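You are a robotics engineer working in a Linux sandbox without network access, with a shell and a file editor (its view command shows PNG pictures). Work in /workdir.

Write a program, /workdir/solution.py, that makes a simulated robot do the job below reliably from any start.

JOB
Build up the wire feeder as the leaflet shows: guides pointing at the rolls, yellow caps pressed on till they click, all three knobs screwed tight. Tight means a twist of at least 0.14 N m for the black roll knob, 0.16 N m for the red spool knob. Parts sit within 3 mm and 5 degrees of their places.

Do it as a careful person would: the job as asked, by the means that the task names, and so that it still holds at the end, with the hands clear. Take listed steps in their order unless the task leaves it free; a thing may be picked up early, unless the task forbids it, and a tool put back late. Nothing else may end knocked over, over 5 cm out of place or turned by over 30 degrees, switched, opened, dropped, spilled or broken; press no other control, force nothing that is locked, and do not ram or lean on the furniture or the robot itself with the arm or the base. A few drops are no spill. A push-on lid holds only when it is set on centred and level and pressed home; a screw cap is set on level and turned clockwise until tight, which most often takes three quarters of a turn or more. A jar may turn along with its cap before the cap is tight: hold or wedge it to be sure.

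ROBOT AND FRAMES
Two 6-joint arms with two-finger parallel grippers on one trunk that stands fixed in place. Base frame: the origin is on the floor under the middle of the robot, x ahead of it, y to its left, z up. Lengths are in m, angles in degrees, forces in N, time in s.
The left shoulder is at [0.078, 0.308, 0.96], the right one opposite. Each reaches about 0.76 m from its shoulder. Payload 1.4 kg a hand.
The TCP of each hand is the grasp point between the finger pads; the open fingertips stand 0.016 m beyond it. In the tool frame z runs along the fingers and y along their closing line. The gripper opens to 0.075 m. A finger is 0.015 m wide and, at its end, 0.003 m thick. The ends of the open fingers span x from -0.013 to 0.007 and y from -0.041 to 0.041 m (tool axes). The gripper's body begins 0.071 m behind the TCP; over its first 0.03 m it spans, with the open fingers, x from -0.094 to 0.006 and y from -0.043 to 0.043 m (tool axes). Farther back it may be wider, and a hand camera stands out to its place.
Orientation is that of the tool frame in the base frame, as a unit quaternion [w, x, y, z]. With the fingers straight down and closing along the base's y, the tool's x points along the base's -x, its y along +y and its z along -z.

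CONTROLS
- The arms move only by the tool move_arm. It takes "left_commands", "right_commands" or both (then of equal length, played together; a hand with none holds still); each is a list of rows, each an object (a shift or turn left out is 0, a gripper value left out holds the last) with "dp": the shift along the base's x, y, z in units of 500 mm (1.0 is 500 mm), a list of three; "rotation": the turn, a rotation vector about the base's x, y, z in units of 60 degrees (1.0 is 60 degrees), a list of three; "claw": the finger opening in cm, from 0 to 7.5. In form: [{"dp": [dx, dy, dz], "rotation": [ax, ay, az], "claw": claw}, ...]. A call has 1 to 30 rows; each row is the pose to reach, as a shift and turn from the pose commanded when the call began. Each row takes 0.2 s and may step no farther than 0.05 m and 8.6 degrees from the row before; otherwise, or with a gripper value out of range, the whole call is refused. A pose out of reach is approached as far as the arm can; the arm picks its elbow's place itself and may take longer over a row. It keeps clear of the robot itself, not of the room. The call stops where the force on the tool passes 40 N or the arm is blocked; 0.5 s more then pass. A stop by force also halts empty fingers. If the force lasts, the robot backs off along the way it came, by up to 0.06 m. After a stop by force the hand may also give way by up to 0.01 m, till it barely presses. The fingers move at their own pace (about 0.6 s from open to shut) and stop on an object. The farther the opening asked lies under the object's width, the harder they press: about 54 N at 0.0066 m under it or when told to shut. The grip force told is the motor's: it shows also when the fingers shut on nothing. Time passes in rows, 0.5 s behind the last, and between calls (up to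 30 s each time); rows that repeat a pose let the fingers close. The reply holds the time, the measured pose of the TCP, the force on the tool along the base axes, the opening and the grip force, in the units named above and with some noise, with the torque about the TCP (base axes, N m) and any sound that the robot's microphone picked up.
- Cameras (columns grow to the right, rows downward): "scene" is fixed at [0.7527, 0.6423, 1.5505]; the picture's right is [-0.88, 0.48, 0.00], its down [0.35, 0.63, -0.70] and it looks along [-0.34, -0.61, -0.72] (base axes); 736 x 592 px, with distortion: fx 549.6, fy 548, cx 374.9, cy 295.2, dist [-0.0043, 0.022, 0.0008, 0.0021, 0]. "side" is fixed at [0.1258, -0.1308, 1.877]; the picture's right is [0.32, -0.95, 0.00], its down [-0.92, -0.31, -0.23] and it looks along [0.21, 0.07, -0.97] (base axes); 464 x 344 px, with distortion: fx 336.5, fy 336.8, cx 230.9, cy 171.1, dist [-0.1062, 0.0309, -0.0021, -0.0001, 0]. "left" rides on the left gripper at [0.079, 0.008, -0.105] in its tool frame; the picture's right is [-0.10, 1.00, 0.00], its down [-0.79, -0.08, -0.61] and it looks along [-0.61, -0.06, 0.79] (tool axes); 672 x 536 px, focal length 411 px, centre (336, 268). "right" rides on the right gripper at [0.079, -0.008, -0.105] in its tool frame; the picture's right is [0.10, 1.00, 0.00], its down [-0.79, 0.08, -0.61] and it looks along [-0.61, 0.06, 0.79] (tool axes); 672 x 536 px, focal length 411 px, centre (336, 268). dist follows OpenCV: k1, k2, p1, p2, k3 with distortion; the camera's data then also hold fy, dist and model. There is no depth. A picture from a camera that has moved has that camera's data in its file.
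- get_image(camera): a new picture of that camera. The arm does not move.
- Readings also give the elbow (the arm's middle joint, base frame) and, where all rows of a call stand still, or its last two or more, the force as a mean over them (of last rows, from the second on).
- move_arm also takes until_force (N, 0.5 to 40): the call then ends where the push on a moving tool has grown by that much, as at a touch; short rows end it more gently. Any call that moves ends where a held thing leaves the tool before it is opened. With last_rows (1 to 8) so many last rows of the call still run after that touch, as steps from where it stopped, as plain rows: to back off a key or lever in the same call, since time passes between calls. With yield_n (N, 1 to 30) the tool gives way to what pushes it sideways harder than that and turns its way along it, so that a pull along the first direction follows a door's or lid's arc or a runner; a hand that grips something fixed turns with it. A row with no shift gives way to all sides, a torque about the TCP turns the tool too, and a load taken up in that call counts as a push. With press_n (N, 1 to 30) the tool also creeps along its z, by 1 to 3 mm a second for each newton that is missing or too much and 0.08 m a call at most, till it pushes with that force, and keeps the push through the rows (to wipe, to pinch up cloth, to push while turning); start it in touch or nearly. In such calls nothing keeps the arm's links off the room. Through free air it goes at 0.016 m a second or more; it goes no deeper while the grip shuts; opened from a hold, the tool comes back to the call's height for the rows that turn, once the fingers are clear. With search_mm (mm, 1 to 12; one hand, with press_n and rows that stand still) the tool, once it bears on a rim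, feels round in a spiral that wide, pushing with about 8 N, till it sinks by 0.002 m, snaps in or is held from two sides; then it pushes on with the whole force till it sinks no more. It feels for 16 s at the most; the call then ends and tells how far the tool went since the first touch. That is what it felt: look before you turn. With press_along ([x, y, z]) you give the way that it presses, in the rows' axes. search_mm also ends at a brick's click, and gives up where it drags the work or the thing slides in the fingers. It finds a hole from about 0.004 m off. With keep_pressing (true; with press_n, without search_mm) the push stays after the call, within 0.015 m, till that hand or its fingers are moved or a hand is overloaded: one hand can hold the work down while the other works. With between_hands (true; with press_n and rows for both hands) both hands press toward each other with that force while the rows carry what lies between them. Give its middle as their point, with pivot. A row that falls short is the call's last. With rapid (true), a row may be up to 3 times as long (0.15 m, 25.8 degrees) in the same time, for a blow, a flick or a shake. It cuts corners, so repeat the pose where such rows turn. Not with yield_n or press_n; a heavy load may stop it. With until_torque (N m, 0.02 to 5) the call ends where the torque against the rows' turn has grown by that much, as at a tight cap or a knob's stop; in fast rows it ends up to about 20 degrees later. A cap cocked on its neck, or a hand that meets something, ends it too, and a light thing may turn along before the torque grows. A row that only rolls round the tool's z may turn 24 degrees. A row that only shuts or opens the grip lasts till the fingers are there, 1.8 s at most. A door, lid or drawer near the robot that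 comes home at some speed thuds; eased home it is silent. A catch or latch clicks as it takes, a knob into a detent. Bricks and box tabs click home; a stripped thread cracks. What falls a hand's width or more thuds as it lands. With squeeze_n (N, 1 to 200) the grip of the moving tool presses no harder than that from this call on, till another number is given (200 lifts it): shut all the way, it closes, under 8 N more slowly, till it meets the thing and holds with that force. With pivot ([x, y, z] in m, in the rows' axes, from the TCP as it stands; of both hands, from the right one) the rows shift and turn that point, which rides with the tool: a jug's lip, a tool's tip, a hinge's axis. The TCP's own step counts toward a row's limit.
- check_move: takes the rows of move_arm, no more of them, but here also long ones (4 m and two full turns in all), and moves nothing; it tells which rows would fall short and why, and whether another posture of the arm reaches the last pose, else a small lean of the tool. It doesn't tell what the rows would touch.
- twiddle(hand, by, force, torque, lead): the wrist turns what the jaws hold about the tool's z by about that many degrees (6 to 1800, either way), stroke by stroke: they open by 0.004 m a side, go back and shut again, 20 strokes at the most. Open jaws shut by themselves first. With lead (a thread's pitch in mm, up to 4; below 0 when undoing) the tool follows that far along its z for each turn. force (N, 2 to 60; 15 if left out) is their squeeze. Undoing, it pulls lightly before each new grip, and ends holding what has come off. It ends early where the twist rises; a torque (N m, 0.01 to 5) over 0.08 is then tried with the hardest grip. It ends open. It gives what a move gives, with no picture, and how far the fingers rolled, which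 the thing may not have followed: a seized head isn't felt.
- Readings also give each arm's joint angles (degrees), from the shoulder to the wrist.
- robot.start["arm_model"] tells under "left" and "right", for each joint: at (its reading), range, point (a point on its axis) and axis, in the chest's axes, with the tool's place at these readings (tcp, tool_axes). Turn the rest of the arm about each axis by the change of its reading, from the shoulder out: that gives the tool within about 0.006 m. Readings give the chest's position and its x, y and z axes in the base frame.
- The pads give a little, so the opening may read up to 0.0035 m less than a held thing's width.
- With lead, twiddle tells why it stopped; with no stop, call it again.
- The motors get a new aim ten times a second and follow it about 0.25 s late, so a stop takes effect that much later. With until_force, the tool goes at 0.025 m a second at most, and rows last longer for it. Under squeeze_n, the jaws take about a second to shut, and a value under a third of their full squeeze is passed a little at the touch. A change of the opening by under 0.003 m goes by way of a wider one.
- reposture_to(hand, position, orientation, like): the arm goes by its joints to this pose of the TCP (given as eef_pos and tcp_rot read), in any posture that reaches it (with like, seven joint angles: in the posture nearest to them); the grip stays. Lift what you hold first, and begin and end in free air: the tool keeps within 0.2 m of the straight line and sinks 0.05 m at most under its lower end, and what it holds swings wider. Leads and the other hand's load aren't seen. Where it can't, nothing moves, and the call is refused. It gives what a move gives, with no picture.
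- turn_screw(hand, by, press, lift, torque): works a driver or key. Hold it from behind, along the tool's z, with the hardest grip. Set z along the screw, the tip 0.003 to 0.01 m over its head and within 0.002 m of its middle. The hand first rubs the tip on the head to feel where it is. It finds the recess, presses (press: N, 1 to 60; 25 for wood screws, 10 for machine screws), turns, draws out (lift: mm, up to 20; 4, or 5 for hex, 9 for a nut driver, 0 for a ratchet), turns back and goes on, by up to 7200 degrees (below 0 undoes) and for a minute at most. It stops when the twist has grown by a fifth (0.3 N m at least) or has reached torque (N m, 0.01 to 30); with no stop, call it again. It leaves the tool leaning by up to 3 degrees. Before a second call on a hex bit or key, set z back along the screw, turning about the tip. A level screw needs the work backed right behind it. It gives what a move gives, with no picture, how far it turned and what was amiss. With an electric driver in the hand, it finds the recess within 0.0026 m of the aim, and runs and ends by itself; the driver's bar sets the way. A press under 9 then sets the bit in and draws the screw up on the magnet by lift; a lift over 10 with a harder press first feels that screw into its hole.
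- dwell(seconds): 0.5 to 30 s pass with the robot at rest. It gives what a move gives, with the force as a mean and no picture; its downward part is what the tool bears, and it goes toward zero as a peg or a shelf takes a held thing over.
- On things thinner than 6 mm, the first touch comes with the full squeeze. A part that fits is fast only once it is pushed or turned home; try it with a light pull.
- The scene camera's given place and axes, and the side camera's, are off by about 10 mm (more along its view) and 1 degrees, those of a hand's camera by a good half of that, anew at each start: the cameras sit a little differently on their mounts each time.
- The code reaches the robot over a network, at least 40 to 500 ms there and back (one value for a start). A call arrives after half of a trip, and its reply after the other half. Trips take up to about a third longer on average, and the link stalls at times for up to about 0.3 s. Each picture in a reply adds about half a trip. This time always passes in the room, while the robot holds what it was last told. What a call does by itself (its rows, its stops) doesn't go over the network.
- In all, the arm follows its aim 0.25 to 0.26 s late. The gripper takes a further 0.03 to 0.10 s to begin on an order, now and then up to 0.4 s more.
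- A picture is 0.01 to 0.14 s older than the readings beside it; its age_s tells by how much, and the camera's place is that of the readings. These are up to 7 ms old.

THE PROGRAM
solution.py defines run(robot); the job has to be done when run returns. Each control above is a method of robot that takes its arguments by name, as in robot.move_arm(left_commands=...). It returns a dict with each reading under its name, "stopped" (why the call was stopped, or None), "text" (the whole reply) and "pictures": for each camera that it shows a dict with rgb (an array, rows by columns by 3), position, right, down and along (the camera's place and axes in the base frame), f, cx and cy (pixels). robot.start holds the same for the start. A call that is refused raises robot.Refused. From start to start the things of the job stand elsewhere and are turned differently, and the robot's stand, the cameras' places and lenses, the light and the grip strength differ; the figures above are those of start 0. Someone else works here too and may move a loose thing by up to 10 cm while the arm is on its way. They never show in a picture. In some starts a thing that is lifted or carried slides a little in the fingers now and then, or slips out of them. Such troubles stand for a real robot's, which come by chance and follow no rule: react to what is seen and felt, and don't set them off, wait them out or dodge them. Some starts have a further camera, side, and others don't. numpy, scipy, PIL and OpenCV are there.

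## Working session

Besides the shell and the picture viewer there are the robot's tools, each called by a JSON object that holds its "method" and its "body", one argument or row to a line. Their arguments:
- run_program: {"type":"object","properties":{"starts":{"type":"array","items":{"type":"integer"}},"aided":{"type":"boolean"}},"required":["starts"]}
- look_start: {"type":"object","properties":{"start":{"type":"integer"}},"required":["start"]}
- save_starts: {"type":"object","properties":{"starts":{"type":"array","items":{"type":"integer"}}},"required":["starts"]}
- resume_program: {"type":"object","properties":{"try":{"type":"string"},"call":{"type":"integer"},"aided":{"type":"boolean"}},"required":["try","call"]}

Start 0 reads:
t: 0.0
left_eef_pos: [0.2893, 0.4164, 0.9985]
left_tcp_rot: [-0.012, -0.006, 1.0, 0.003]
left_wrist_force: [0.0, 0.7, 0.4]
left_torque: [0.02, 0.04, -0.01]
left_gripper_width: 0.075
left_gripper_force: 0.2
left_joint angles: [-22.7, 6.6, 0.0, 93.7, 80.9, 90.8, -22.0]
left_elbow: [0.1061, 0.3191, 1.2219]
right_eef_pos: [0.2792, -0.1825, 1.0234]
right_tcp_rot: [-0.001, -0.006, 1.0, 0.005]
right_wrist_force: [-1.3, -0.2, -0.4]
right_torque: [0.01, -0.02, 0.02]
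right_gripper_width: 0.075
right_gripper_force: 0.1
right_joint angles: [23.8, 4.1, 0.0, 90.5, 85.3, 89.4, 23.1]
right_elbow: [0.0951, -0.2838, 1.223]
chest position: [-0.0, -0.0002, 0.9599]
chest axes: [[1.0, 0.0, 0.0], [0.0, 1.0, 0.0], [0.0, 0.0, 1.0]]
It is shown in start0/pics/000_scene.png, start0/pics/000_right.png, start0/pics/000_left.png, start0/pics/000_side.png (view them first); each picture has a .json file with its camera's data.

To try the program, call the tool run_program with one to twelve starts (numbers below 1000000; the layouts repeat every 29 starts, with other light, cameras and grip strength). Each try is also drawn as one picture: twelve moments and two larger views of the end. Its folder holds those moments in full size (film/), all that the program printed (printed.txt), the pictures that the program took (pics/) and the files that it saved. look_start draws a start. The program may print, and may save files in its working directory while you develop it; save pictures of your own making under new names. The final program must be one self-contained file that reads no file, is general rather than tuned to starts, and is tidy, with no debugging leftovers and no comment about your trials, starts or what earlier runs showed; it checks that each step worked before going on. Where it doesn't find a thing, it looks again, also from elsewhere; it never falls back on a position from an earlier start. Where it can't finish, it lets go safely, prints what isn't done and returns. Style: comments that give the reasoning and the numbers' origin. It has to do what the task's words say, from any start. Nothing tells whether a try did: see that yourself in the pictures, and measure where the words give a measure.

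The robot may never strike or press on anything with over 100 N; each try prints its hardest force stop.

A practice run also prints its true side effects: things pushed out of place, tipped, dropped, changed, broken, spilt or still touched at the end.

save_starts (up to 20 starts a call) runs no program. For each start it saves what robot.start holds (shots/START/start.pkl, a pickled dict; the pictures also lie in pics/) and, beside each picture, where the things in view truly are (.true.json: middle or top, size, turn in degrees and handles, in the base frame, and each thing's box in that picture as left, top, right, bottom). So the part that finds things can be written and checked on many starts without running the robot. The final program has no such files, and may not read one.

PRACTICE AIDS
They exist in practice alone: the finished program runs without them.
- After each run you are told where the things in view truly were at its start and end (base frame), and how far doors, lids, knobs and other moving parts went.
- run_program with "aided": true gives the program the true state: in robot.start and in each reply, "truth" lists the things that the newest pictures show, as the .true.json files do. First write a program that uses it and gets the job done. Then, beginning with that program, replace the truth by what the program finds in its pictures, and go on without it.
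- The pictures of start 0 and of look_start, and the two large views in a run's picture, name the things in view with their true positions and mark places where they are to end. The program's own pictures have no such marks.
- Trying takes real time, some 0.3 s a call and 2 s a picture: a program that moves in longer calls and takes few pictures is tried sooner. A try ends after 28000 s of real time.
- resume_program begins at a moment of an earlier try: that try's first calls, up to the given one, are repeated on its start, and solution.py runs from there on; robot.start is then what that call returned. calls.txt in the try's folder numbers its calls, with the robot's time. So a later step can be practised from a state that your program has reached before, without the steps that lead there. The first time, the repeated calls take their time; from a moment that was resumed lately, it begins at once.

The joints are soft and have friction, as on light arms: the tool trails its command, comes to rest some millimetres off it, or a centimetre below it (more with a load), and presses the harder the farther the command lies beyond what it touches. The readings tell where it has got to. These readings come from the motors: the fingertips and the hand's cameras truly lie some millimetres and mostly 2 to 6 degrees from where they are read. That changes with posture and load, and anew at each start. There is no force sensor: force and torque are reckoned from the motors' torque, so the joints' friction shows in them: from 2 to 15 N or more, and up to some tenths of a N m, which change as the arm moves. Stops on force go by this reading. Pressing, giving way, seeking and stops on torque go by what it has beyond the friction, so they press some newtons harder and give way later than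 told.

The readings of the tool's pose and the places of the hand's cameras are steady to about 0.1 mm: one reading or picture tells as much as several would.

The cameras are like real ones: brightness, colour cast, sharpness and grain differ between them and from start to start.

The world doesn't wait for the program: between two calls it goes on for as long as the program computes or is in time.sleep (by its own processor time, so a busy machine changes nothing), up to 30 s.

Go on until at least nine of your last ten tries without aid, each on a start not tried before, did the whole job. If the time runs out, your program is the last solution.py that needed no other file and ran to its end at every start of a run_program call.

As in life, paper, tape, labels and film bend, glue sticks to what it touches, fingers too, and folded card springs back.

```bash
cd /workdir; ls -laR . | head -50; cat start0/pics/*.json; nproc; free -g
```

```text
.:
total 16
drwxr-xr-x  4 agent agent 4096 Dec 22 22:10 .
drwxr-xr-x 22 root  root  4096 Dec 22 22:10 ..
drwxr-xr-x  2 agent agent 4096 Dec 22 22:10 pics
drwxr-xr-x  3 agent agent 4096 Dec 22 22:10 start0

./pics:
total 8
drwxr-xr-x 2 agent agent 4096 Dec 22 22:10 .
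drwxr-xr-x 4 agent agent 4096 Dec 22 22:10 ..

./start0:
total 12
drwxr-xr-x 3 agent agent 4096 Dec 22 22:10 .
drwxr-xr-x 4 agent agent 4096 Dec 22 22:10 ..
drwxr-xr-x 2 agent agent 4096 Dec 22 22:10 pics

./start0/pics:
total 1740
drwxr-xr-x 2 agent agent   4096 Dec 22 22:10 .
drwxr-xr-x 3 agent agent   4096 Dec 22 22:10 ..
-rw-r--r-- 1 agent agent    197 Jan  1  1970 000_left.json
-rw-r--r-- 1 agent agent 388377 Jan  1  1970 000_left.png
-rw-r--r-- 1 agent agent    198 Jan  1  1970 000_right.json
-rw-r--r-- 1 agent agent 497913 Jan  1  1970 000_right.png
-rw-r--r-- 1 agent agent    275 Jan  1  1970 000_scene.json
-rw-r--r-- 1 agent agent 614581 Jan  1  1970 000_scene.png
-rw-r--r-- 1 agent agent    276 Jan  1  1970 000_side.json
-rw-r--r-- 1 agent agent 247801 Jan  1  1970 000_side.png
{"position": [0.213, 0.4227, 1.104], "right": [0.0842, 0.9964, 0.0021], "down": [0.8031, -0.0691, 0.5918], "along": [0.5898, -0.0481, -0.8061], "f": 411.0, "cx": 336.0, "cy": 268.0, "age_s": 0.052}{"position": [0.2001, -0.1921, 1.1292], "right": [-0.1104, 0.9938, 0.0104], "down": [0.7878, 0.0811, 0.6106], "along": [0.606, 0.0756, -0.7918], "f": 411.0, "cx": 336.0, "cy": 268.0, "age_s": 0.048}{"position": [0.7527, 0.6423, 1.5505], "right": [-0.8755, 0.4833, 0.0], "down": [0.3471, 0.6288, -0.6958], "along": [-0.3363, -0.6092, -0.7182], "f": 549.6, "cx": 374.9, "cy": 295.2, "fy": 548.0, "dist": [-0.0043, 0.022, 0.0008, 0.0021, 0], "model": "radial", "age_s": 0.052}{"position": [0.1258, -0.1308, 1.877], "right": [0.318, -0.9481, 0.0], "down": [-0.9235, -0.3098, -0.2263], "along": [0.2145, 0.072, -0.9741], "f": 336.5, "cx": 230.9, "cy": 171.1, "fy": 336.8, "dist": [-0.1062, 0.0309, -0.0021, -0.0001, 0], "model": "radial", "age_s": 0.031}2
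               total        used        free      shared  buff/cache   available
Mem:               3           0           3           0           0           3
Swap:              0           0           0
```

View /workdir/start0/pics/000_scene.png

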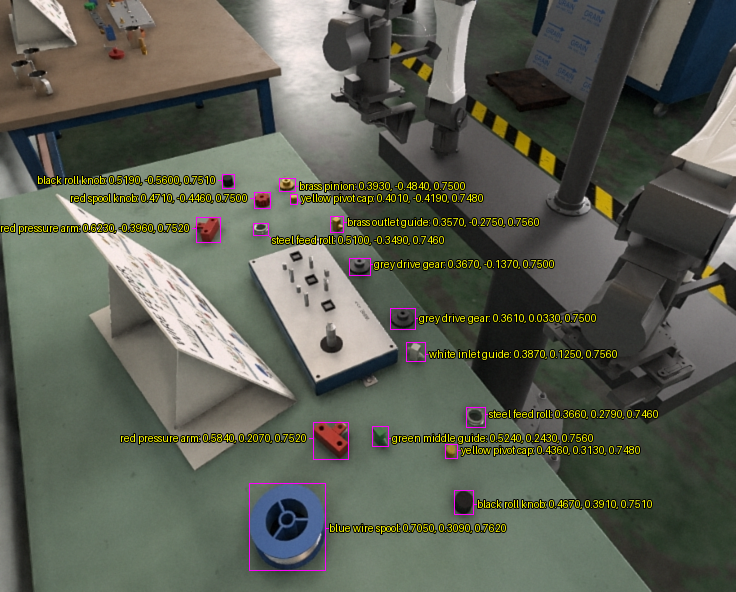

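View /workdir/start0/pics/000_right.png

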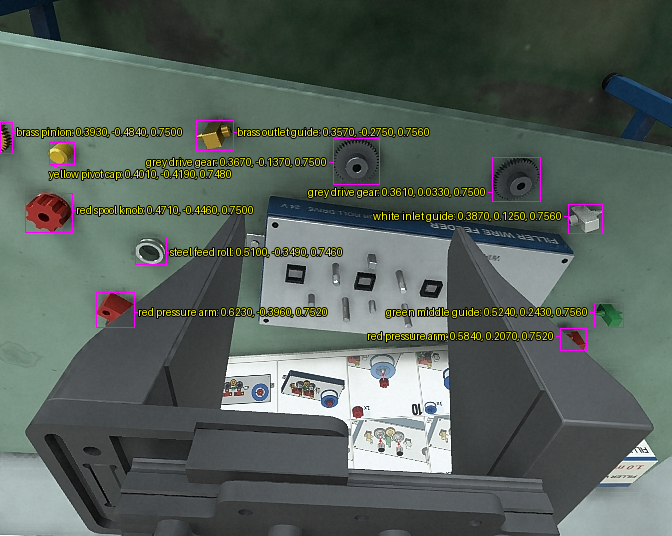

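View /workdir/start0/pics/000_left.png

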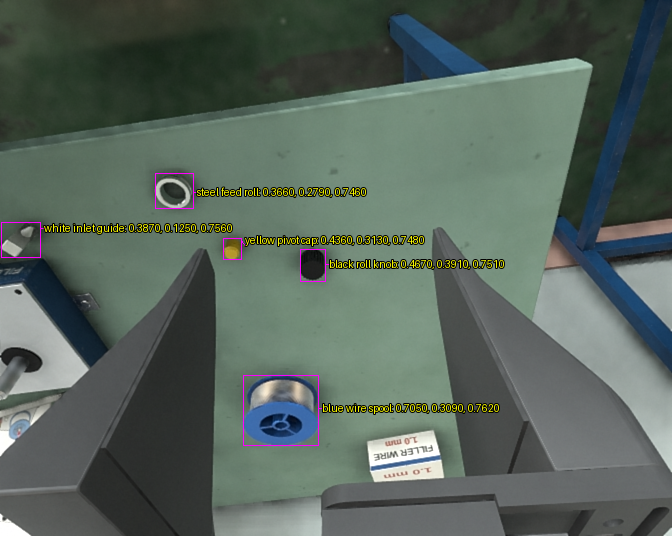

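View /workdir/start0/pics/000_side.png

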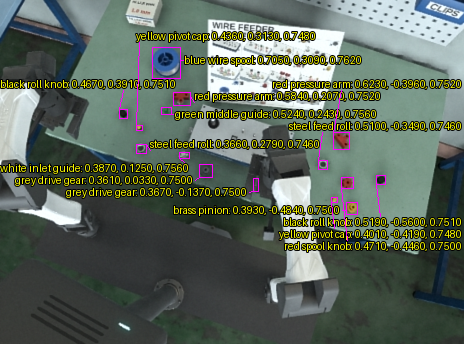

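{"method": "save_starts", "body": {
  "starts": [0,1,2,3,4,5,6,7,8,9,10,11,12,13,14]
}}

```text
shots/0: start.pkl, pics/000_scene.true.json, pics/000_right.true.json, pics/000_left.true.json, pics/000_side.true.json
shots/1: start.pkl, pics/000_scene.true.json, pics/000_right.true.json, pics/000_left.true.json, pics/000_side.true.json
shots/2: start.pkl, pics/000_scene.true.json, pics/000_right.true.json, pics/000_left.true.json, pics/000_side.true.json
shots/3: start.pkl, pics/000_scene.true.json, pics/000_right.true.json, pics/000_left.true.json, pics/000_side.true.json
shots/4: start.pkl, pics/000_scene.true.json, pics/000_right.true.json, pics/000_left.true.json, pics/000_side.true.json
shots/5: start.pkl, pics/000_scene.true.json, pics/000_right.true.json, pics/000_left.true.json, pics/000_side.true.json
shots/6: start.pkl, pics/000_scene.true.json, pics/000_right.true.json, pics/000_left.true.json, pics/000_side.true.json
shots/7: start.pkl, pics/000_scene.true.json, pics/000_right.true.json, pics/000_left.true.json, pics/000_side.true.json
shots/8: start.pkl, pics/000_scene.true.json, pics/000_right.true.json, pics/000_left.true.json, pics/000_side.true.json
shots/9: start.pkl, pics/000_scene.true.json, pics/000_right.true.json, pics/000_left.true.json, pics/000_side.true.json
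shots/10: start.pkl, pics/000_scene.true.json, pics/000_right.true.json, pics/000_left.true.json, pics/000_side.true.json
shots/11: start.pkl, pics/000_scene.true.json, pics/000_right.true.json, pics/000_left.true.json, pics/000_side.true.json
shots/12: start.pkl, pics/000_scene.true.json, pics/000_right.true.json, pics/000_left.true.json, pics/000_side.true.json
shots/13: start.pkl, pics/000_scene.true.json, pics/000_right.true.json, pics/000_left.true.json, pics/000_side.true.json
shots/14: start.pkl, pics/000_scene.true.json, pics/000_right.true.json, pics/000_left.true.json, pics/000_side.true.json
```

```bash
cd /workdir; ls -R shots | head -40; cat shots/0/pics/*scene.true.json; python3 -V; pip list 2>/dev/null
```

```text
shots:
0
1
10
11
12
13
14
2
3
4
5
6
7
8
9

shots/0:
pics
start.pkl

shots/0/pics:
000_left.json
000_left.png
000_left.true.json
000_right.json
000_right.png
000_right.true.json
000_scene.json
000_scene.png
000_scene.true.json
000_side.json
000_side.png
000_side.true.json

shots/1:
pics
start.pkl

shots/1/pics:
{"time_s": 0.0, "things": [{"name": "white inlet guide", "centre": [0.387, 0.125, 0.756], "size": [0.034, 0.014, 0.032], "yaw": 122.0, "tilt": 0, "foot_top_z": [0.74, 0.772], "box": [406, 342, 425, 361]}, {"name": "green middle guide", "centre": [0.524, 0.243, 0.756], "size": [0.038, 0.014, 0.032], "yaw": -80.0, "tilt": 0, "foot_top_z": [0.74, 0.772], "box": [372, 426, 388, 446]}, {"name": "brass outlet guide", "centre": [0.357, -0.275, 0.756], "size": [0.034, 0.014, 0.032], "yaw": 112.0, "tilt": 0, "foot_top_z": [0.74, 0.772], "box": [330, 216, 343, 232]}, {"name": "brass pinion", "centre": [0.393, -0.484, 0.75], "size": [0.036, 0.036, 0.02], "yaw": 37.0, "tilt": 0, "foot_top_z": [0.74, 0.76], "box": [279, 178, 295, 191]}, {"name": "grey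 drive gear", "centre": [0.361, 0.033, 0.75], "size": [0.044, 0.044, 0.02], "yaw": -81.0, "tilt": 0, "foot_top_z": [0.74, 0.759], "box": [390, 308, 415, 329]}, {"name": "steel feed roll", "centre": [0.366, 0.279, 0.746], "size": [0.03, 0.03, 0.012], "yaw": 143.0, "tilt": 0, "foot_top_z": [0.74, 0.752], "box": [466, 407, 485, 427]}, {"name": "red pressure arm", "centre": [0.584, 0.207, 0.752], "size": [0.058, 0.043, 0.025], "yaw": -70.0, "tilt": 0, "foot_top_z": [0.74, 0.765], "box": [313, 422, 348, 459]}, {"name": "grey drive gear", "centre": [0.367, -0.137, 0.75], "size": [0.044, 0.044, 0.02], "yaw": -148.0, "tilt": 0, "foot_top_z": [0.74, 0.759], "box": [349, 258, 370, 275]}, {"name": "steel feed roll", "centre": [0.51, -0.349, 0.746], "size": [0.03, 0.03, 0.012], "yaw": 107.0, "tilt": 0, "foot_top_z": [0.74, 0.752], "box": [253, 223, 268, 235]}, {"name": "red pressure arm", "centre": [0.623, -0.396, 0.752], "size": [0.058, 0.043, 0.025], "yaw": 53.0, "tilt": 0, "foot_top_z": [0.74, 0.765], "box": [196, 217, 220, 242]}, {"name": "blue wire spool", "centre": [0.705, 0.309, 0.762], "size": [0.1, 0.1, 0.045], "yaw": -89.0, "tilt": 0, "foot_top_z": [0.74, 0.785], "box": [249, 483, 325, 570]}, {"name": "black roll knob", "centre": [0.467, 0.391, 0.751], "size": [0.026, 0.026, 0.022], "yaw": -84.0, "tilt": 0, "foot_top_z": [0.74, 0.762], "box": [454, 490, 473, 514]}, {"name": "yellow pivot cap", "centre": [0.436, 0.313, 0.748], "size": [0.016, 0.016, 0.017], "yaw": -141.0, "tilt": 0, "foot_top_z": [0.74, 0.757], "box": [445, 444, 457, 458]}, {"name": "black roll knob", "centre": [0.519, -0.56, 0.751], "size": [0.026, 0.026, 0.022], "yaw": -34.0, "tilt": 0, "foot_top_z": [0.74, 0.762], "box": [222, 174, 234, 188]}, {"name": "yellow pivot cap", "centre": [0.401, -0.419, 0.748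], "size": [0.016, 0.016, 0.017], "yaw": -5.0, "tilt": 0, "foot_top_z": [0.74, 0.757], "box": [290, 194, 297, 204]}, {"name": "red spool knob", "centre": [0.471, -0.446, 0.75], "size": [0.036, 0.036, 0.02], "yaw": 103.0, "tilt": 0, "foot_top_z": [0.74, 0.76], "box": [254, 192, 270, 208]}]}Python 3.13.15
```

{"method": "save_starts", "body": {
  "starts": [15,16,17,18,19,20,21,22,23,24,25,26,27,28]
}}

```text
shots/15: start.pkl, pics/000_scene.true.json, pics/000_right.true.json, pics/000_left.true.json, pics/000_side.true.json
shots/16: start.pkl, pics/000_scene.true.json, pics/000_right.true.json, pics/000_left.true.json, pics/000_side.true.json
shots/17: start.pkl, pics/000_scene.true.json, pics/000_right.true.json, pics/000_left.true.json, pics/000_side.true.json
shots/18: start.pkl, pics/000_scene.true.json, pics/000_right.true.json, pics/000_left.true.json, pics/000_side.true.json
shots/19: start.pkl, pics/000_scene.true.json, pics/000_right.true.json, pics/000_left.true.json, pics/000_side.true.json
shots/20: start.pkl, pics/000_scene.true.json, pics/000_right.true.json, pics/000_left.true.json, pics/000_side.true.json
shots/21: start.pkl, pics/000_scene.true.json, pics/000_right.true.json, pics/000_left.true.json, pics/000_side.true.json
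shots/22: start.pkl, pics/000_scene.true.json, pics/000_right.true.json, pics/000_left.true.json, pics/000_side.true.json
shots/23: start.pkl, pics/000_scene.true.json, pics/000_right.true.json, pics/000_left.true.json, pics/000_side.true.json
shots/24: start.pkl, pics/000_scene.true.json, pics/000_right.true.json, pics/000_left.true.json, pics/000_side.true.json
shots/25: start.pkl, pics/000_scene.true.json, pics/000_right.true.json, pics/000_left.true.json, pics/000_side.true.json
shots/26: start.pkl, pics/000_scene.true.json, pics/000_right.true.json, pics/000_left.true.json, pics/000_side.true.json
shots/27: start.pkl, pics/000_scene.true.json, pics/000_right.true.json, pics/000_left.true.json, pics/000_side.true.json
shots/28: start.pkl, pics/000_scene.true.json, pics/000_right.true.json, pics/000_left.true.json, pics/000_side.true.json
```

```bash
cd /workdir; python3 -c "
import pickle,numpy,scipy,cv2,PIL
print(numpy.__version__,scipy.__version__,cv2.__version__)
s=pickle.load(open('shots/0/start.pkl','rb'))
for k,v in s.items():
    if k=='pictures':
        for c,p in v.items(): print(c,{a:(b.shape if a=='rgb' else b) for a,b in p.items()})
    else: print(k,repr(v))
"; which gcc g++ cc clang; python3 -c "import numba"; python3 -c "import torch"; python3 -c "import matplotlib"; ls /usr/local/lib/python3.13/site-packages
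```

```text
2.3.5 1.16.1 4.12.0
stopped None
text 't: 0.0\nleft_eef_pos: [0.2893, 0.4164, 0.9985]\nleft_tcp_rot: [-0.012, -0.006, 1.0, 0.003]\nleft_wrist_force: [0.0, 0.7, 0.4]\nleft_torque: [0.02, 0.04, -0.01]\nleft_gripper_width: 0.075\nleft_gripper_force: 0.2\nleft_joint angles: [-22.7, 6.6, 0.0, 93.7, 80.9, 90.8, -22.0]\nleft_elbow: [0.1061, 0.3191, 1.2219]\nright_eef_pos: [0.2792, -0.1825, 1.0234]\nright_tcp_rot: [-0.001, -0.006, 1.0, 0.005]\nright_wrist_force: [-1.3, -0.2, -0.4]\nright_torque: [0.01, -0.02, 0.02]\nright_gripper_width: 0.075\nright_gripper_force: 0.1\nright_joint angles: [23.8, 4.1, 0.0, 90.5, 85.3, 89.4, 23.1]\nright_elbow: [0.0951, -0.2838, 1.223]\nchest position: [-0.0, -0.0002, 0.9599]\nchest axes: [[1.0, 0.0, 0.0], [0.0, 1.0, 0.0], [0.0, 0.0, 1.0]]'
t 0.0
left_eef_pos [0.2893, 0.4164, 0.9985]
left_tcp_rot [-0.012, -0.006, 1.0, 0.003]
left_wrist_force [0.0, 0.7, 0.4]
left_torque [0.02, 0.04, -0.01]
left_gripper_width 0.075
left_gripper_force 0.2
left_joint angles [-22.7, 6.6, 0.0, 93.7, 80.9, 90.8, -22.0]
left_elbow [0.1061, 0.3191, 1.2219]
right_eef_pos [0.2792, -0.1825, 1.0234]
right_tcp_rot [-0.001, -0.006, 1.0, 0.005]
right_wrist_force [-1.3, -0.2, -0.4]
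right_torque [0.01, -0.02, 0.02]
right_gripper_width 0.075
right_gripper_force 0.1
right_joint angles [23.8, 4.1, 0.0, 90.5, 85.3, 89.4, 23.1]
right_elbow [0.0951, -0.2838, 1.223]
chest position [-0.0, -0.0002, 0.9599]
chest axes [[1.0, 0.0, 0.0], [0.0, 1.0, 0.0], [0.0, 0.0, 1.0]]
scene {'position': array([0.7527, 0.6423, 1.5505]), 'right': array([-0.8755,  0.4833,  0.    ]), 'down': array([ 0.3471,  0.6288, -0.6958]), 'along': array([-0.3363, -0.6092, -0.7182]), 'f': 549.6, 'cx': 374.9, 'cy': 295.2, 'fy': 548.0, 'dist': array([-0.0043,  0.022 ,  0.0008,  0.0021,  0.    ]), 'model': 'radial', 'age_s': 0.052, 'rgb': (592, 736, 3)}
right {'position': array([ 0.2001, -0.1921,  1.1292]), 'right': array([-0.1104,  0.9938,  0.0104]), 'down': array([0.7878, 0.0811, 0.6106]), 'along': array([ 0.606 ,  0.0756, -0.7918]), 'f': 411.0, 'cx': 336.0, 'cy': 268.0, 'age_s': 0.048, 'rgb': (536, 672, 3)}
left {'position': array([0.213 , 0.4227, 1.104 ]), 'right': array([0.0842, 0.9964, 0.0021]), 'down': array([ 0.8031, -0.0691,  0.5918]), 'along': array([ 0.5898, -0.0481, -0.8061]), 'f': 411.0, 'cx': 336.0, 'cy': 268.0, 'age_s': 0.052, 'rgb': (536, 672, 3)}
side {'position': array([ 0.1258, -0.1308,  1.877 ]), 'right': array([ 0.318 , -0.9481,  0.    ]), 'down': array([-0.9235, -0.3098, -0.2263]), 'along': array([ 0.2145,  0.072 , -0.9741]), 'f': 336.5, 'cx': 230.9, 'cy': 171.1, 'fy': 336.8, 'dist': array([-1.062e-01,  3.090e-02, -2.100e-03, -1.000e-04,  0.000e+00]), 'model': 'radial', 'age_s': 0.031, 'rgb': (344, 464, 3)}
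arm_model {'left': {'at': [-22.71, 6.57, 0.0, 93.7, 80.88, 90.81, -22.02], 'range': [[-148.0, 173.0], [-88.0, 118.0], [0.0, 0.0], [2.0, 175.0], [-88.0, 88.0], [2.0, 178.0], [-118.0, 118.0]], 'point': [[0.06, 0.3, -0.0409], [0.0785, 0.3077, 0.0], [0.0785, 0.3077, 0.0], [0.1063, 0.3194, 0.2623], [0.3386, 0.4165, 0.2776], [0.3737, 0.4312, 0.2029], [0.3364, 0.4162, 0.1684]], 'axis': [[0.0, 0.0, -1.0], [-0.386, 0.9225, 0.0], [0.0, 0.0, 0.0], [-0.386, 0.9225, 0.0], [-0.386, 0.9225, 0.0], [0.9223, 0.3859, -0.02], [0.0238, -0.0053, 0.9997]], 'slides': [False, False, False, False, False, False, False], 'tcp': [0.2893, 0.4164, 0.0384], 'tool_axes': [[-0.9996, -0.0119, 0.0238], [-0.0118, 0.9999, 0.0056], [-0.0238, 0.0053, -0.9997]]}, 'right': {'at': [23.8, 4.05, 0.0, 90.49, 85.29, 89.41, 23.13], 'range': [[-148.0, 173.0], [-88.0, 118.0], [0.0, 0.0], [2.0, 175.0], [-88.0, 88.0], [2.0, 178.0], [-118.0, 118.0]], 'point': [[0.06, -0.3, -0.0409], [0.0783, -0.2919, 0.0], [0.0783, -0.2919, 0.0], [0.0954, -0.2844, 0.2633], [0.3232, -0.1839, 0.3038], [0.3595, -0.1679, 0.2299], [0.3233, -0.1835, 0.1945]], 'axis': [[0.0, 0.0, 1.0], [-0.4035, 0.915, 0.0], [0.0, 0.0, 0.0], [-0.4035, 0.915, 0.0], [-0.4035, 0.915, 0.0], [-0.915, -0.4035, -0.0029], [-0.0015, 0.0106, -0.9999]], 'slides': [False, False, False, False, False, False, False], 'tcp': [0.2791, -0.1826, 0.0635], 'tool_axes': [[-0.9999, -0.0116, 0.0014], [-0.0116, 0.9999, 0.0106], [-0.0015, 0.0106, -0.9999]]}}which: no gcc in (/usr/local/sbin:/usr/local/bin:/usr/sbin:/usr/bin:/sbin:/bin)
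which: no g++ in (/usr/local/sbin:/usr/local/bin:/usr/sbin:/usr/bin:/sbin:/bin)
which: no cc in (/usr/local/sbin:/usr/local/bin:/usr/sbin:/usr/bin:/sbin:/bin)
which: no clang in (/usr/local/sbin:/usr/local/bin:/usr/sbin:/usr/bin:/sbin:/bin)
Traceback (most recent call last):
  File "<string>", line 1, in <module>
    import numba
ModuleNotFoundError: No module named 'numba'
Traceback (most recent call last):
  File "<string>", line 1, in <module>
    import torch
ModuleNotFoundError: No module named 'torch'
Traceback (most recent call last):
  File "<string>", line 1, in <module>
    import matplotlib
ModuleNotFoundError: No module named 'matplotlib'
```

{"method": "look_start", "body": {
  "start": 1
}}

```text
t: 0.0
left_eef_pos: [0.2595, 0.0886, 1.0004]
left_tcp_rot: [0.005, 0.008, 1.0, 0.0]
left_wrist_force: [-0.4, 0.2, 0.5]
left_torque: [0.01, -0.02, -0.02]
left_gripper_width: 0.0749
left_gripper_force: 0.0
left_joint angles: [41.3, 10.9, 0.0, 87.9, 80.8, 90.4, 40.4]
left_elbow: [0.112, 0.2541, 1.219]
right_eef_pos: [0.2904, -0.163, 0.9996]
right_tcp_rot: [0.0, -0.007, 1.0, 0.007]
right_wrist_force: [-1.2, 0.8, -0.3]
right_torque: [0.01, -0.02, -0.02]
right_gripper_width: 0.0749
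right_gripper_force: 0.0
right_joint angles: [26.2, 7.4, 0.0, 92.3, 80.0, 89.3, 25.4]
right_elbow: [0.108, -0.2759, 1.2221]
chest position: [-0.0001, -0.0, 0.9601]
chest axes: [[1.0, 0.0004, 0.0], [-0.0004, 1.0, 0.0], [0.0, 0.0, 1.0]]
pictures: runs/003_start1/pics/000_scene.png, runs/003_start1/pics/000_right.png, runs/003_start1/pics/000_left.png, runs/003_start1/pics/000_side.png
```

```bash
cd /workdir; mkdir -p v; python3 -c "
import cv2,numpy as np
for k in range(3):
    ims=[cv2.resize(cv2.imread(f'shots/{i}/pics/000_scene.png'),(490,394),interpolation=cv2.INTER_AREA) for i in range(k*12,min(29,k*12+12))]
    while len(ims)%4: ims.append(ims[0]*0)
    cv2.imwrite(f'v/sc{k}.jpg',np.vstack([np.hstack(ims[i:i+4]) for i in range(0,len(ims),4)]))
"
python3 - <<'E'
import json,glob,collections
for i in range(29):
    th={}
    for f in glob.glob(f'shots/{i}/pics/*.true.json'):
        for t in json.load(open(f))['things']:
            th[(t['name'],tuple(t['centre']))]=t
    print(i,len(th),[ (k[0].split()[-1][:3],round(k[1][0]*100),round(k[1][1]*100)) for k in sorted(th)], set(t['foot_top_z'][0] for t in th.values()), set(t['tilt'] for t in th.values()))
    if i<3: print(set((t['name'],tuple(t['size'])) for t in th.values()))
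E
```

```text
0 16 [('kno', 47, 39), ('kno', 52, -56), ('spo', 70, 31), ('gui', 36, -28), ('pin', 39, -48), ('gui', 52, 24), ('gea', 36, 3), ('gea', 37, -14), ('arm', 58, 21), ('arm', 62, -40), ('kno', 47, -45), ('rol', 37, 28), ('rol', 51, -35), ('gui', 39, 12), ('cap', 40, -42), ('cap', 44, 31)] {0.74} {0}
{('black roll knob', (0.026, 0.026, 0.022)), ('blue wire spool', (0.1, 0.1, 0.045)), ('steel feed roll', (0.03, 0.03, 0.012)), ('green middle guide', (0.038, 0.014, 0.032)), ('red pressure arm', (0.058, 0.043, 0.025)), ('brass pinion', (0.036, 0.036, 0.02)), ('red spool knob', (0.036, 0.036, 0.02)), ('white inlet guide', (0.034, 0.014, 0.032)), ('yellow pivot cap', (0.016, 0.016, 0.017)), ('grey drive gear', (0.044, 0.044, 0.02)), ('brass outlet guide', (0.034, 0.014, 0.032))}
1 16 [('kno', 45, -52), ('kno', 55, 26), ('spo', 45, 41), ('gui', 31, -27), ('pin', 57, -52), ('gui', 37, 27), ('gea', 30, 0), ('gea', 50, -33), ('arm', 32, -37), ('arm', 48, 19), ('kno', 61, -37), ('rol', 38, 18), ('rol', 38, -35), ('gui', 32, 22), ('cap', 35, 37), ('cap', 42, -41)] {0.74} {0}
{('black roll knob', (0.026, 0.026, 0.022)), ('blue wire spool', (0.1, 0.1, 0.045)), ('steel feed roll', (0.03, 0.03, 0.012)), ('green middle guide', (0.038, 0.014, 0.032)), ('red pressure arm', (0.058, 0.043, 0.025)), ('brass pinion', (0.036, 0.036, 0.02)), ('red spool knob', (0.036, 0.036, 0.02)), ('white inlet guide', (0.034, 0.014, 0.032)), ('yellow pivot cap', (0.016, 0.016, 0.017)), ('grey drive gear', (0.044, 0.044, 0.02)), ('brass outlet guide', (0.034, 0.014, 0.032))}
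2 16 [('kno', 43, -41), ('kno', 58, 43), ('spo', 75, 47), ('gui', 46, -30), ('pin', 52, -37), ('gui', 52, 34), ('gea', 42, 47), ('gea', 43, -24), ('arm', 41, -12), ('arm', 69, 31), ('kno', 70, -33), ('rol', 54, -28), ('rol', 64, 38), ('gui', 44, 23), ('cap', 43, 38), ('cap', 43, -35)] {0.74} {0}
{('black roll knob', (0.026, 0.026, 0.022)), ('blue wire spool', (0.1, 0.1, 0.045)), ('steel feed roll', (0.03, 0.03, 0.012)), ('green middle guide', (0.038, 0.014, 0.032)), ('red pressure arm', (0.058, 0.043, 0.025)), ('brass pinion', (0.036, 0.036, 0.02)), ('red spool knob', (0.036, 0.036, 0.02)), ('white inlet guide', (0.034, 0.014, 0.032)), ('yellow pivot cap', (0.016, 0.016, 0.017)), ('grey drive gear', (0.044, 0.044, 0.02)), ('brass outlet guide', (0.034, 0.014, 0.032))}
3 16 [('kno', 39, 41), ('kno', 43, -43), ('spo', 60, 28), ('gui', 40, -38), ('pin', 60, -36), ('gui', 42, 22), ('gea', 49, 34), ('gea', 55, -57), ('arm', 52, -40), ('arm', 58, -1), ('kno', 63, -49), ('rol', 38, 20), ('rol', 38, -44), ('gui', 31, 5), ('cap', 39, 35), ('cap', 39, -51)] {0.74} {0}
4 16 [('kno', 57, 48), ('kno', 66, -43), ('spo', 70, 29), ('gui', 40, -15), ('pin', 48, -23), ('gui', 44, 32), ('gea', 42, 5), ('gea', 46, -41), ('arm', 65, 14), ('arm', 74, -46), ('kno', 58, -38), ('rol', 46, 38), ('rol', 52, -29), ('gui', 48, 27), ('cap', 46, 49), ('cap', 52, -40)] {0.74} {0}
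5 16 [('kno', 45, 33), ('kno', 56, -34), ('spo', 68, 41), ('gui', 55, -29), ('pin', 65, -18), ('gui', 49, 24), ('gea', 36, -19), ('gea', 52, 44), ('arm', 35, -5), ('arm', 48, -47), ('kno', 62, -31), ('rol', 42, -36), ('rol', 43, 16), ('gui', 34, 21), ('cap', 37, 28), ('cap', 51, -40)] {0.74} {0}
6 16 [('kno', 39, 45), ('kno', 54, -24), ('spo', 74, 43), ('gui', 31, -6), ('pin', 53, -10), ('gui', 33, 46), ('gea', 30, 8), ('gea', 39, -24), ('arm', 32, 1), ('arm', 48, 37), ('kno', 51, -31), ('rol', 31, -20), ('rol', 58, 40), ('gui', 32, 36), ('cap', 34, -32), ('cap', 43, 61)] {0.74} {0}
7 16 [('kno', 35, 40), ('kno', 55, -42), ('spo', 60, 21), ('gui', 39, -35), ('pin', 41, -43), ('gui', 39, 20), ('gea', 32, 4), ('gea', 57, -15), ('arm', 35, -10), ('arm', 55, 8), ('kno', 66, -39), ('rol', 47, 19), ('rol', 50, -36), ('gui', 33, 18), ('cap', 28, 22), ('cap', 44, -58)] {0.74} {0}
8 16 [('kno', 44, -31), ('kno', 56, 47), ('spo', 67, 37), ('gui', 43, -18), ('pin', 56, -28), ('gui', 53, 28), ('gea', 37, -9), ('gea', 64, 13), ('arm', 38, 12), ('arm', 66, -40), ('kno', 60, -20), ('rol', 40, -26), ('rol', 49, 48), ('gui', 38, 22), ('cap', 39, -31), ('cap', 44, 41)] {0.74} {0}
9 16 [('kno', 36, 31), ('kno', 53, -53), ('spo', 57, 25), ('gui', 31, -15), ('pin', 57, -46), ('gui', 36, 21), ('gea', 31, -4), ('gea', 59, -22), ('arm', 33, 11), ('arm', 34, -28), ('kno', 68, -25), ('rol', 40, -35), ('rol', 44, 34), ('gui', 49, 28), ('cap', 40, 42), ('cap', 45, -49)] {0.74} {0}
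10 16 [('kno', 10, 46), ('kno', 68, 14), ('spo', 20, 74), ('gui', 48, 14), ('pin', 66, 21), ('gui', 18, 51), ('gea', 22, 46), ('gea', 50, 48), ('arm', 38, 58), ('arm', 60, 12), ('kno', 73, 6), ('rol', 26, 59), ('rol', 72, 26), ('gui', 22, 32), ('cap', 7, 61), ('cap', 52, 5)] {0.74} {0}
11 16 [('kno', 36, 42), ('kno', 46, -27), ('spo', 59, 48), ('gui', 35, -15), ('pin', 33, -3), ('gui', 48, 33), ('gea', 29, 13), ('gea', 60, -3), ('arm', 34, -24), ('arm', 55, 30), ('kno', 55, -31), ('rol', 39, -33), ('rol', 42, 31), ('gui', 34, 22), ('cap', 31, -38), ('cap', 41, 46)] {0.74} {0}
12 16 [('kno', 39, -52), ('kno', 48, 33), ('spo', 58, 25), ('gui', 32, -26), ('pin', 60, -48), ('gui', 40, 16), ('gea', 49, -33), ('gea', 60, -4), ('arm', 36, 35), ('arm', 58, -23), ('kno', 66, -36), ('rol', 42, -33), ('rol', 54, 14), ('gui', 38, 11), ('cap', 39, -41), ('cap', 42, 22)] {0.74} {0}
13 16 [('kno', 47, 41), ('kno', 60, -50), ('spo', 71, 34), ('gui', 42, -30), ('pin', 36, -30), ('gui', 44, 17), ('gea', 44, -44), ('gea', 64, 3), ('arm', 37, -20), ('arm', 60, 21), ('kno', 45, -37), ('rol', 58, -30), ('rol', 59, 30), ('gui', 37, 7), ('cap', 37, -47), ('cap', 41, 40)] {0.74} {0}
14 16 [('kno', 52, 45), ('kno', 58, -37), ('spo', 68, 36), ('gui', 41, -26), ('pin', 42, -12), ('gui', 56, 38), ('gea', 42, 8), ('gea', 43, -4), ('arm', 58, 25), ('arm', 59, -29), ('kno', 78, -38), ('rol', 66, 25), ('rol', 66, -29), ('gui', 47, 32), ('cap', 43, 37), ('cap', 53, -31)] {0.74} {0}
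15 16 [('kno', 50, 37), ('kno', 60, -36), ('spo', 60, 43), ('gui', 39, -23), ('pin', 37, -5), ('gui', 36, 22), ('gea', 63, 1), ('gea', 64, -7), ('arm', 43, -40), ('arm', 48, 23), ('kno', 54, -30), ('rol', 39, -28), ('rol', 61, 30), ('gui', 48, 31), ('cap', 39, 40), ('cap', 50, -44)] {0.74} {0}
16 16 [('kno', 46, -42), ('kno', 48, 32), ('spo', 62, 33), ('gui', 36, -30), ('pin', 37, -21), ('gui', 43, 35), ('gea', 38, 11), ('gea', 73, -44), ('arm', 36, -14), ('arm', 37, 0), ('kno', 56, -42), ('rol', 38, -36), ('rol', 47, 27), ('gui', 34, 22), ('cap', 35, 30), ('cap', 35, -44)] {0.74} {0}
17 16 [('kno', 41, 31), ('kno', 46, -53), ('spo', 54, 20), ('gui', 41, -34), ('pin', 49, -31), ('gui', 38, 12), ('gea', 67, -44), ('gea', 67, -8), ('arm', 38, -25), ('arm', 48, 42), ('kno', 42, -42), ('rol', 43, 18), ('rol', 48, -39), ('gui', 38, 0), ('cap', 36, 19), ('cap', 54, -52)] {0.74} {0}
18 16 [('kno', 45, 48), ('kno', 51, -43), ('spo', 59, 28), ('gui', 45, -34), ('pin', 56, -53), ('gui', 37, 23), ('gea', 32, 3), ('gea', 34, -33), ('arm', 32, -21), ('arm', 41, 34), ('kno', 54, -29), ('rol', 35, 29), ('rol', 39, -41), ('gui', 42, 23), ('cap', 38, 43), ('cap', 46, -40)] {0.74} {0}
19 16 [('kno', 51, -21), ('kno', 51, 44), ('spo', 71, 45), ('gui', 36, -4), ('pin', 39, -25), ('gui', 34, 43), ('gea', 36, 52), ('gea', 44, -16), ('arm', 64, -12), ('arm', 65, 28), ('kno', 63, -21), ('rol', 44, 41), ('rol', 54, -14), ('gui', 37, 38), ('cap', 46, 56), ('cap', 53, -32)] {0.74} {0}
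20 16 [('kno', 41, 34), ('kno', 58, -46), ('spo', 62, 35), ('gui', 43, -17), ('pin', 44, -36), ('gui', 48, 22), ('gea', 60, 47), ('gea', 62, -24), ('arm', 49, -28), ('arm', 73, 23), ('kno', 66, -42), ('rol', 52, -36), ('rol', 52, 29), ('gui', 42, 12), ('cap', 48, -42), ('cap', 50, 37)] {0.74} {0}
21 16 [('kno', 38, 28), ('kno', 41, -49), ('spo', 64, 28), ('gui', 31, -26), ('pin', 59, -24), ('gui', 32, 20), ('gea', 37, -40), ('gea', 51, 20), ('arm', 49, -52), ('arm', 51, 37), ('kno', 56, -31), ('rol', 32, 25), ('rol', 50, -28), ('gui', 43, 25), ('cap', 35, -34), ('cap', 40, 41)] {0.74} {0}
22 16 [('kno', 37, -40), ('kno', 49, 50), ('spo', 80, 38), ('gui', 35, -12), ('pin', 58, -17), ('gui', 43, 35), ('gea', 37, 4), ('gea', 38, 21), ('arm', 56, 38), ('arm', 62, 8), ('kno', 50, -40), ('rol', 43, -26), ('rol', 49, 39), ('gui', 37, 27), ('cap', 40, -21), ('cap', 40, 45)] {0.74} {0}
23 16 [('kno', 49, 28), ('kno', 50, -51), ('spo', 68, 33), ('gui', 50, -38), ('pin', 43, -40), ('gui', 47, 16), ('gea', 42, -2), ('gea', 68, 21), ('arm', 40, 40), ('arm', 42, -28), ('kno', 57, -49), ('rol', 58, -43), ('rol', 61, 17), ('gui', 41, 4), ('cap', 41, -60), ('cap', 43, 11)] {0.74} {0}
24 16 [('kno', 50, 32), ('kno', 59, -44), ('spo', 74, 27), ('gui', 42, -40), ('pin', 42, -32), ('gui', 46, 20), ('gea', 66, 10), ('gea', 67, -55), ('arm', 39, 28), ('arm', 62, -33), ('kno', 73, -37), ('rol', 49, -36), ('rol', 56, 26), ('gui', 39, -1), ('cap', 40, 35), ('cap', 46, -46)] {0.74} {0}
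25 16 [('kno', 48, -53), ('kno', 59, 27), ('spo', 70, 28), ('gui', 42, -27), ('pin', 44, -44), ('gui', 43, 29), ('gea', 36, -15), ('gea', 36, 8), ('arm', 50, 25), ('arm', 61, -40), ('kno', 57, -51), ('rol', 52, -33), ('rol', 60, 21), ('gui', 35, 21), ('cap', 35, 33), ('cap', 51, -44)] {0.74} {0}
26 16 [('kno', 38, -50), ('kno', 50, 33), ('spo', 66, 30), ('gui', 33, -26), ('pin', 56, -35), ('gui', 41, 31), ('gea', 36, -32), ('gea', 45, 15), ('arm', 30, -1), ('arm', 34, -20), ('kno', 70, -35), ('rol', 41, -40), ('rol', 52, 11), ('gui', 30, 21), ('cap', 29, -45), ('cap', 42, 42)] {0.74} {0}
27 16 [('kno', 48, 24), ('kno', 50, -54), ('spo', 75, 27), ('gui', 41, -21), ('pin', 39, -42), ('gui', 40, 9), ('gea', 41, 1), ('gea', 52, -32), ('arm', 62, -35), ('arm', 64, 14), ('kno', 73, -47), ('rol', 47, -47), ('rol', 56, 21), ('gui', 46, 14), ('cap', 48, -39), ('cap', 58, 31)] {0.74} {0}
28 16 [('kno', 50, -42), ('kno', 53, 49), ('spo', 66, 47), ('gui', 52, -17), ('pin', 45, 16), ('gui', 41, 44), ('gea', 42, 29), ('gea', 49, -24), ('arm', 41, -6), ('arm', 42, 55), ('kno', 65, -25), ('rol', 48, 45), ('rol', 59, -20), ('gui', 43, 39), ('cap', 51, -32), ('cap', 52, 60)] {0.74} {0}
```

View /workdir/v/sc0.jpg

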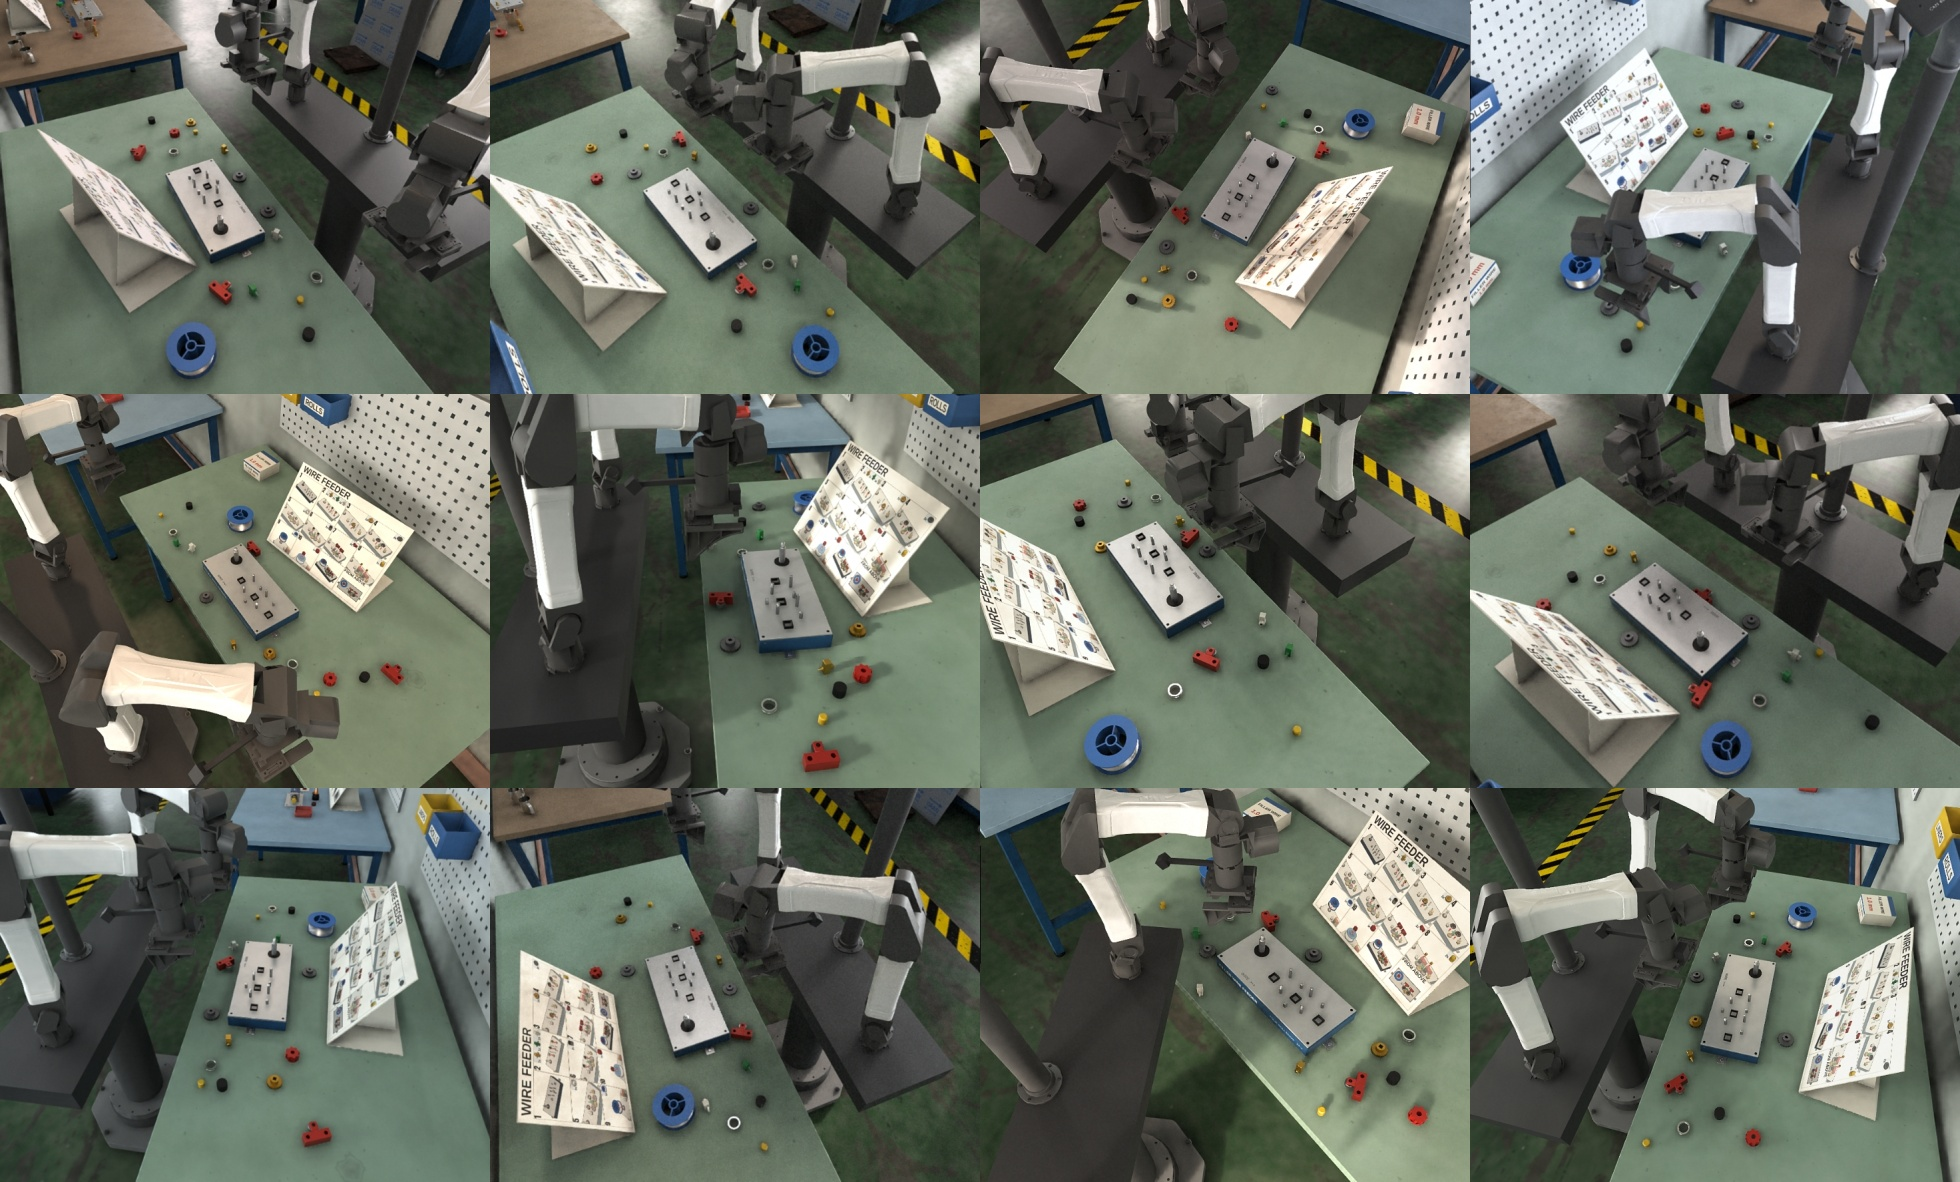

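```bash
cd /workdir; mkdir -p dev; cat > dev/geo.py <<'E'
import numpy as np, cv2, json, pickle
def ray(p,uv):
    K=np.array([[p['f'],0,p['cx']],[0,p.get('fy',p['f']),p['cy']],[0,0,1.]])
    n=cv2.undistortPoints(np.array(uv,float).reshape(-1,1,2),K,np.array(p.get('dist',np.zeros(5)),float)).reshape(-1,2)
    return n[:,:1]*np.array(p['right'])+n[:,1:]*np.array(p['down'])+np.array(p['along'])
def onz(p,uv,z):
    d=ray(p,uv); o=np.array(p['position'])
    return o+d*((z-o[2])/d[:,2:])
def tri(ps,uvs):
    A=np.zeros((3,3));b=np.zeros(3)
    for p,uv in zip(ps,uvs):
        d=ray(p,uv)[0];d/=np.linalg.norm(d);M=np.eye(3)-np.outer(d,d);A+=M;b+=M@np.array(p['position'])
    return np.linalg.solve(A,b)
E
cd dev; python3 - <<'E'
from geo import *
s=pickle.load(open('../shots/0/start.pkl','rb'))['pictures']
print(onz(s['scene'],[(293,399),(248,262),(319,384),(398,349),(308,237)],0.77))
print(tri([s['scene'],s['side']],[(175,347),(208,18)]),tri([s['scene'],s['side']],[(56,194),(345,32)]),onz(s['scene'],[(293,399)],0.745))
E
cat > ../solution.py <<'E'
import numpy as np, time, pickle
from scipy.spatial.transform import Rotation as Rot
DOWN=Rot.from_matrix(np.diag([-1.,1,-1]))
def q2r(q): return Rot.from_quat([q[1],q[2],q[3],q[0]])
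class Arm:
    def __init__(s,robot,side):
        s.r=robot;s.side=side;st=robot.start
        s.p=np.array(st[side+'_eef_pos']);s.R=q2r(st[side+'_tcp_rot'])
    def go(s,p,R,claw=None,step=0.04,**kw):
        p=np.array(p,float);d=p-s.p;rv=(R*s.R.inv()).as_rotvec(degrees=True)
        n=int(max(1,np.ceil(np.linalg.norm(d)/step),np.ceil(np.linalg.norm(rv)/8)))
        rows=[dict(dp=(d*k/n/0.5).tolist(),rotation=(rv*k/n/60).tolist()) for k in range(1,n+1)]
        if claw is not None:
            for r in rows:r['claw']=claw
        t=time.time()
        o=s.r.move_arm(**{s.side+'_commands':rows},**kw)
        s.p=p;s.R=R
        print('go',p,n,'real',round(time.time()-t,2),'t',o['t'],o['stopped'],list(o['pictures']),'err',np.round((np.array(o[s.side+'_eef_pos'])-p)*1000,1),np.round((q2r(o[s.side+'_tcp_rot'])*R.inv()).as_rotvec(degrees=True),1),o[s.side+'_wrist_force'])
        return o
def run(robot):
    print([a for a in dir(robot) if not a.startswith('_')]); print(robot.start.get('truth'))
    a=Arm(robot,'right')
    def ori(yaw,pitch): return Rot.from_euler('z',yaw,degrees=True)*Rot.from_euler('y',-pitch,degrees=True)*DOWN
    def pic():
        t=time.time();o=robot.get_image(camera='right');print('pic',round(time.time()-t,2),o.get('t'),list(o));return o
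    o=a.go([0.45,-0.1,1.02],ori(10,25));print(o['text']);o=pic();print(o['text'])
    for p in ([0.6,-0.2,0.98],[0.58,-0.1,0.98],[0.57,-0.0,0.98],[0.66,0.02,1.04],[0.68,-0.08,1.04],[0.70,-0.18,1.04],[0.6,-0.2,0.89],[0.58,-0.1,0.89],[0.57,0,0.89]):
        a.go(p,ori(10,25));pic()
    for p,y in (([0.5,-0.1,0.9],10),([0.5,-0.12,0.85],10),([0.48,-0.12,0.85],70),([0.48,-0.12,0.85],-50),([0.48,0.02,0.88],30)):
        a.go(p,ori(y,0));pic()
    print(robot.check_move(right_commands=[dict(dp=[1,0,0])]))
E
```

```text
[[ 0.62424323  0.12610405  0.77      ]
 [ 0.57388458 -0.2342654   0.77      ]
 [ 0.57338654  0.11959213  0.77      ]
 [ 0.41627687  0.11911648  0.77      ]
 [ 0.42983151 -0.24810674  0.77      ]]
[0.75612587 0.14765907 1.00795415] [ 0.84301378 -0.25976453  1.01420837] [[0.62012866 0.1095699  0.745     ]]
```

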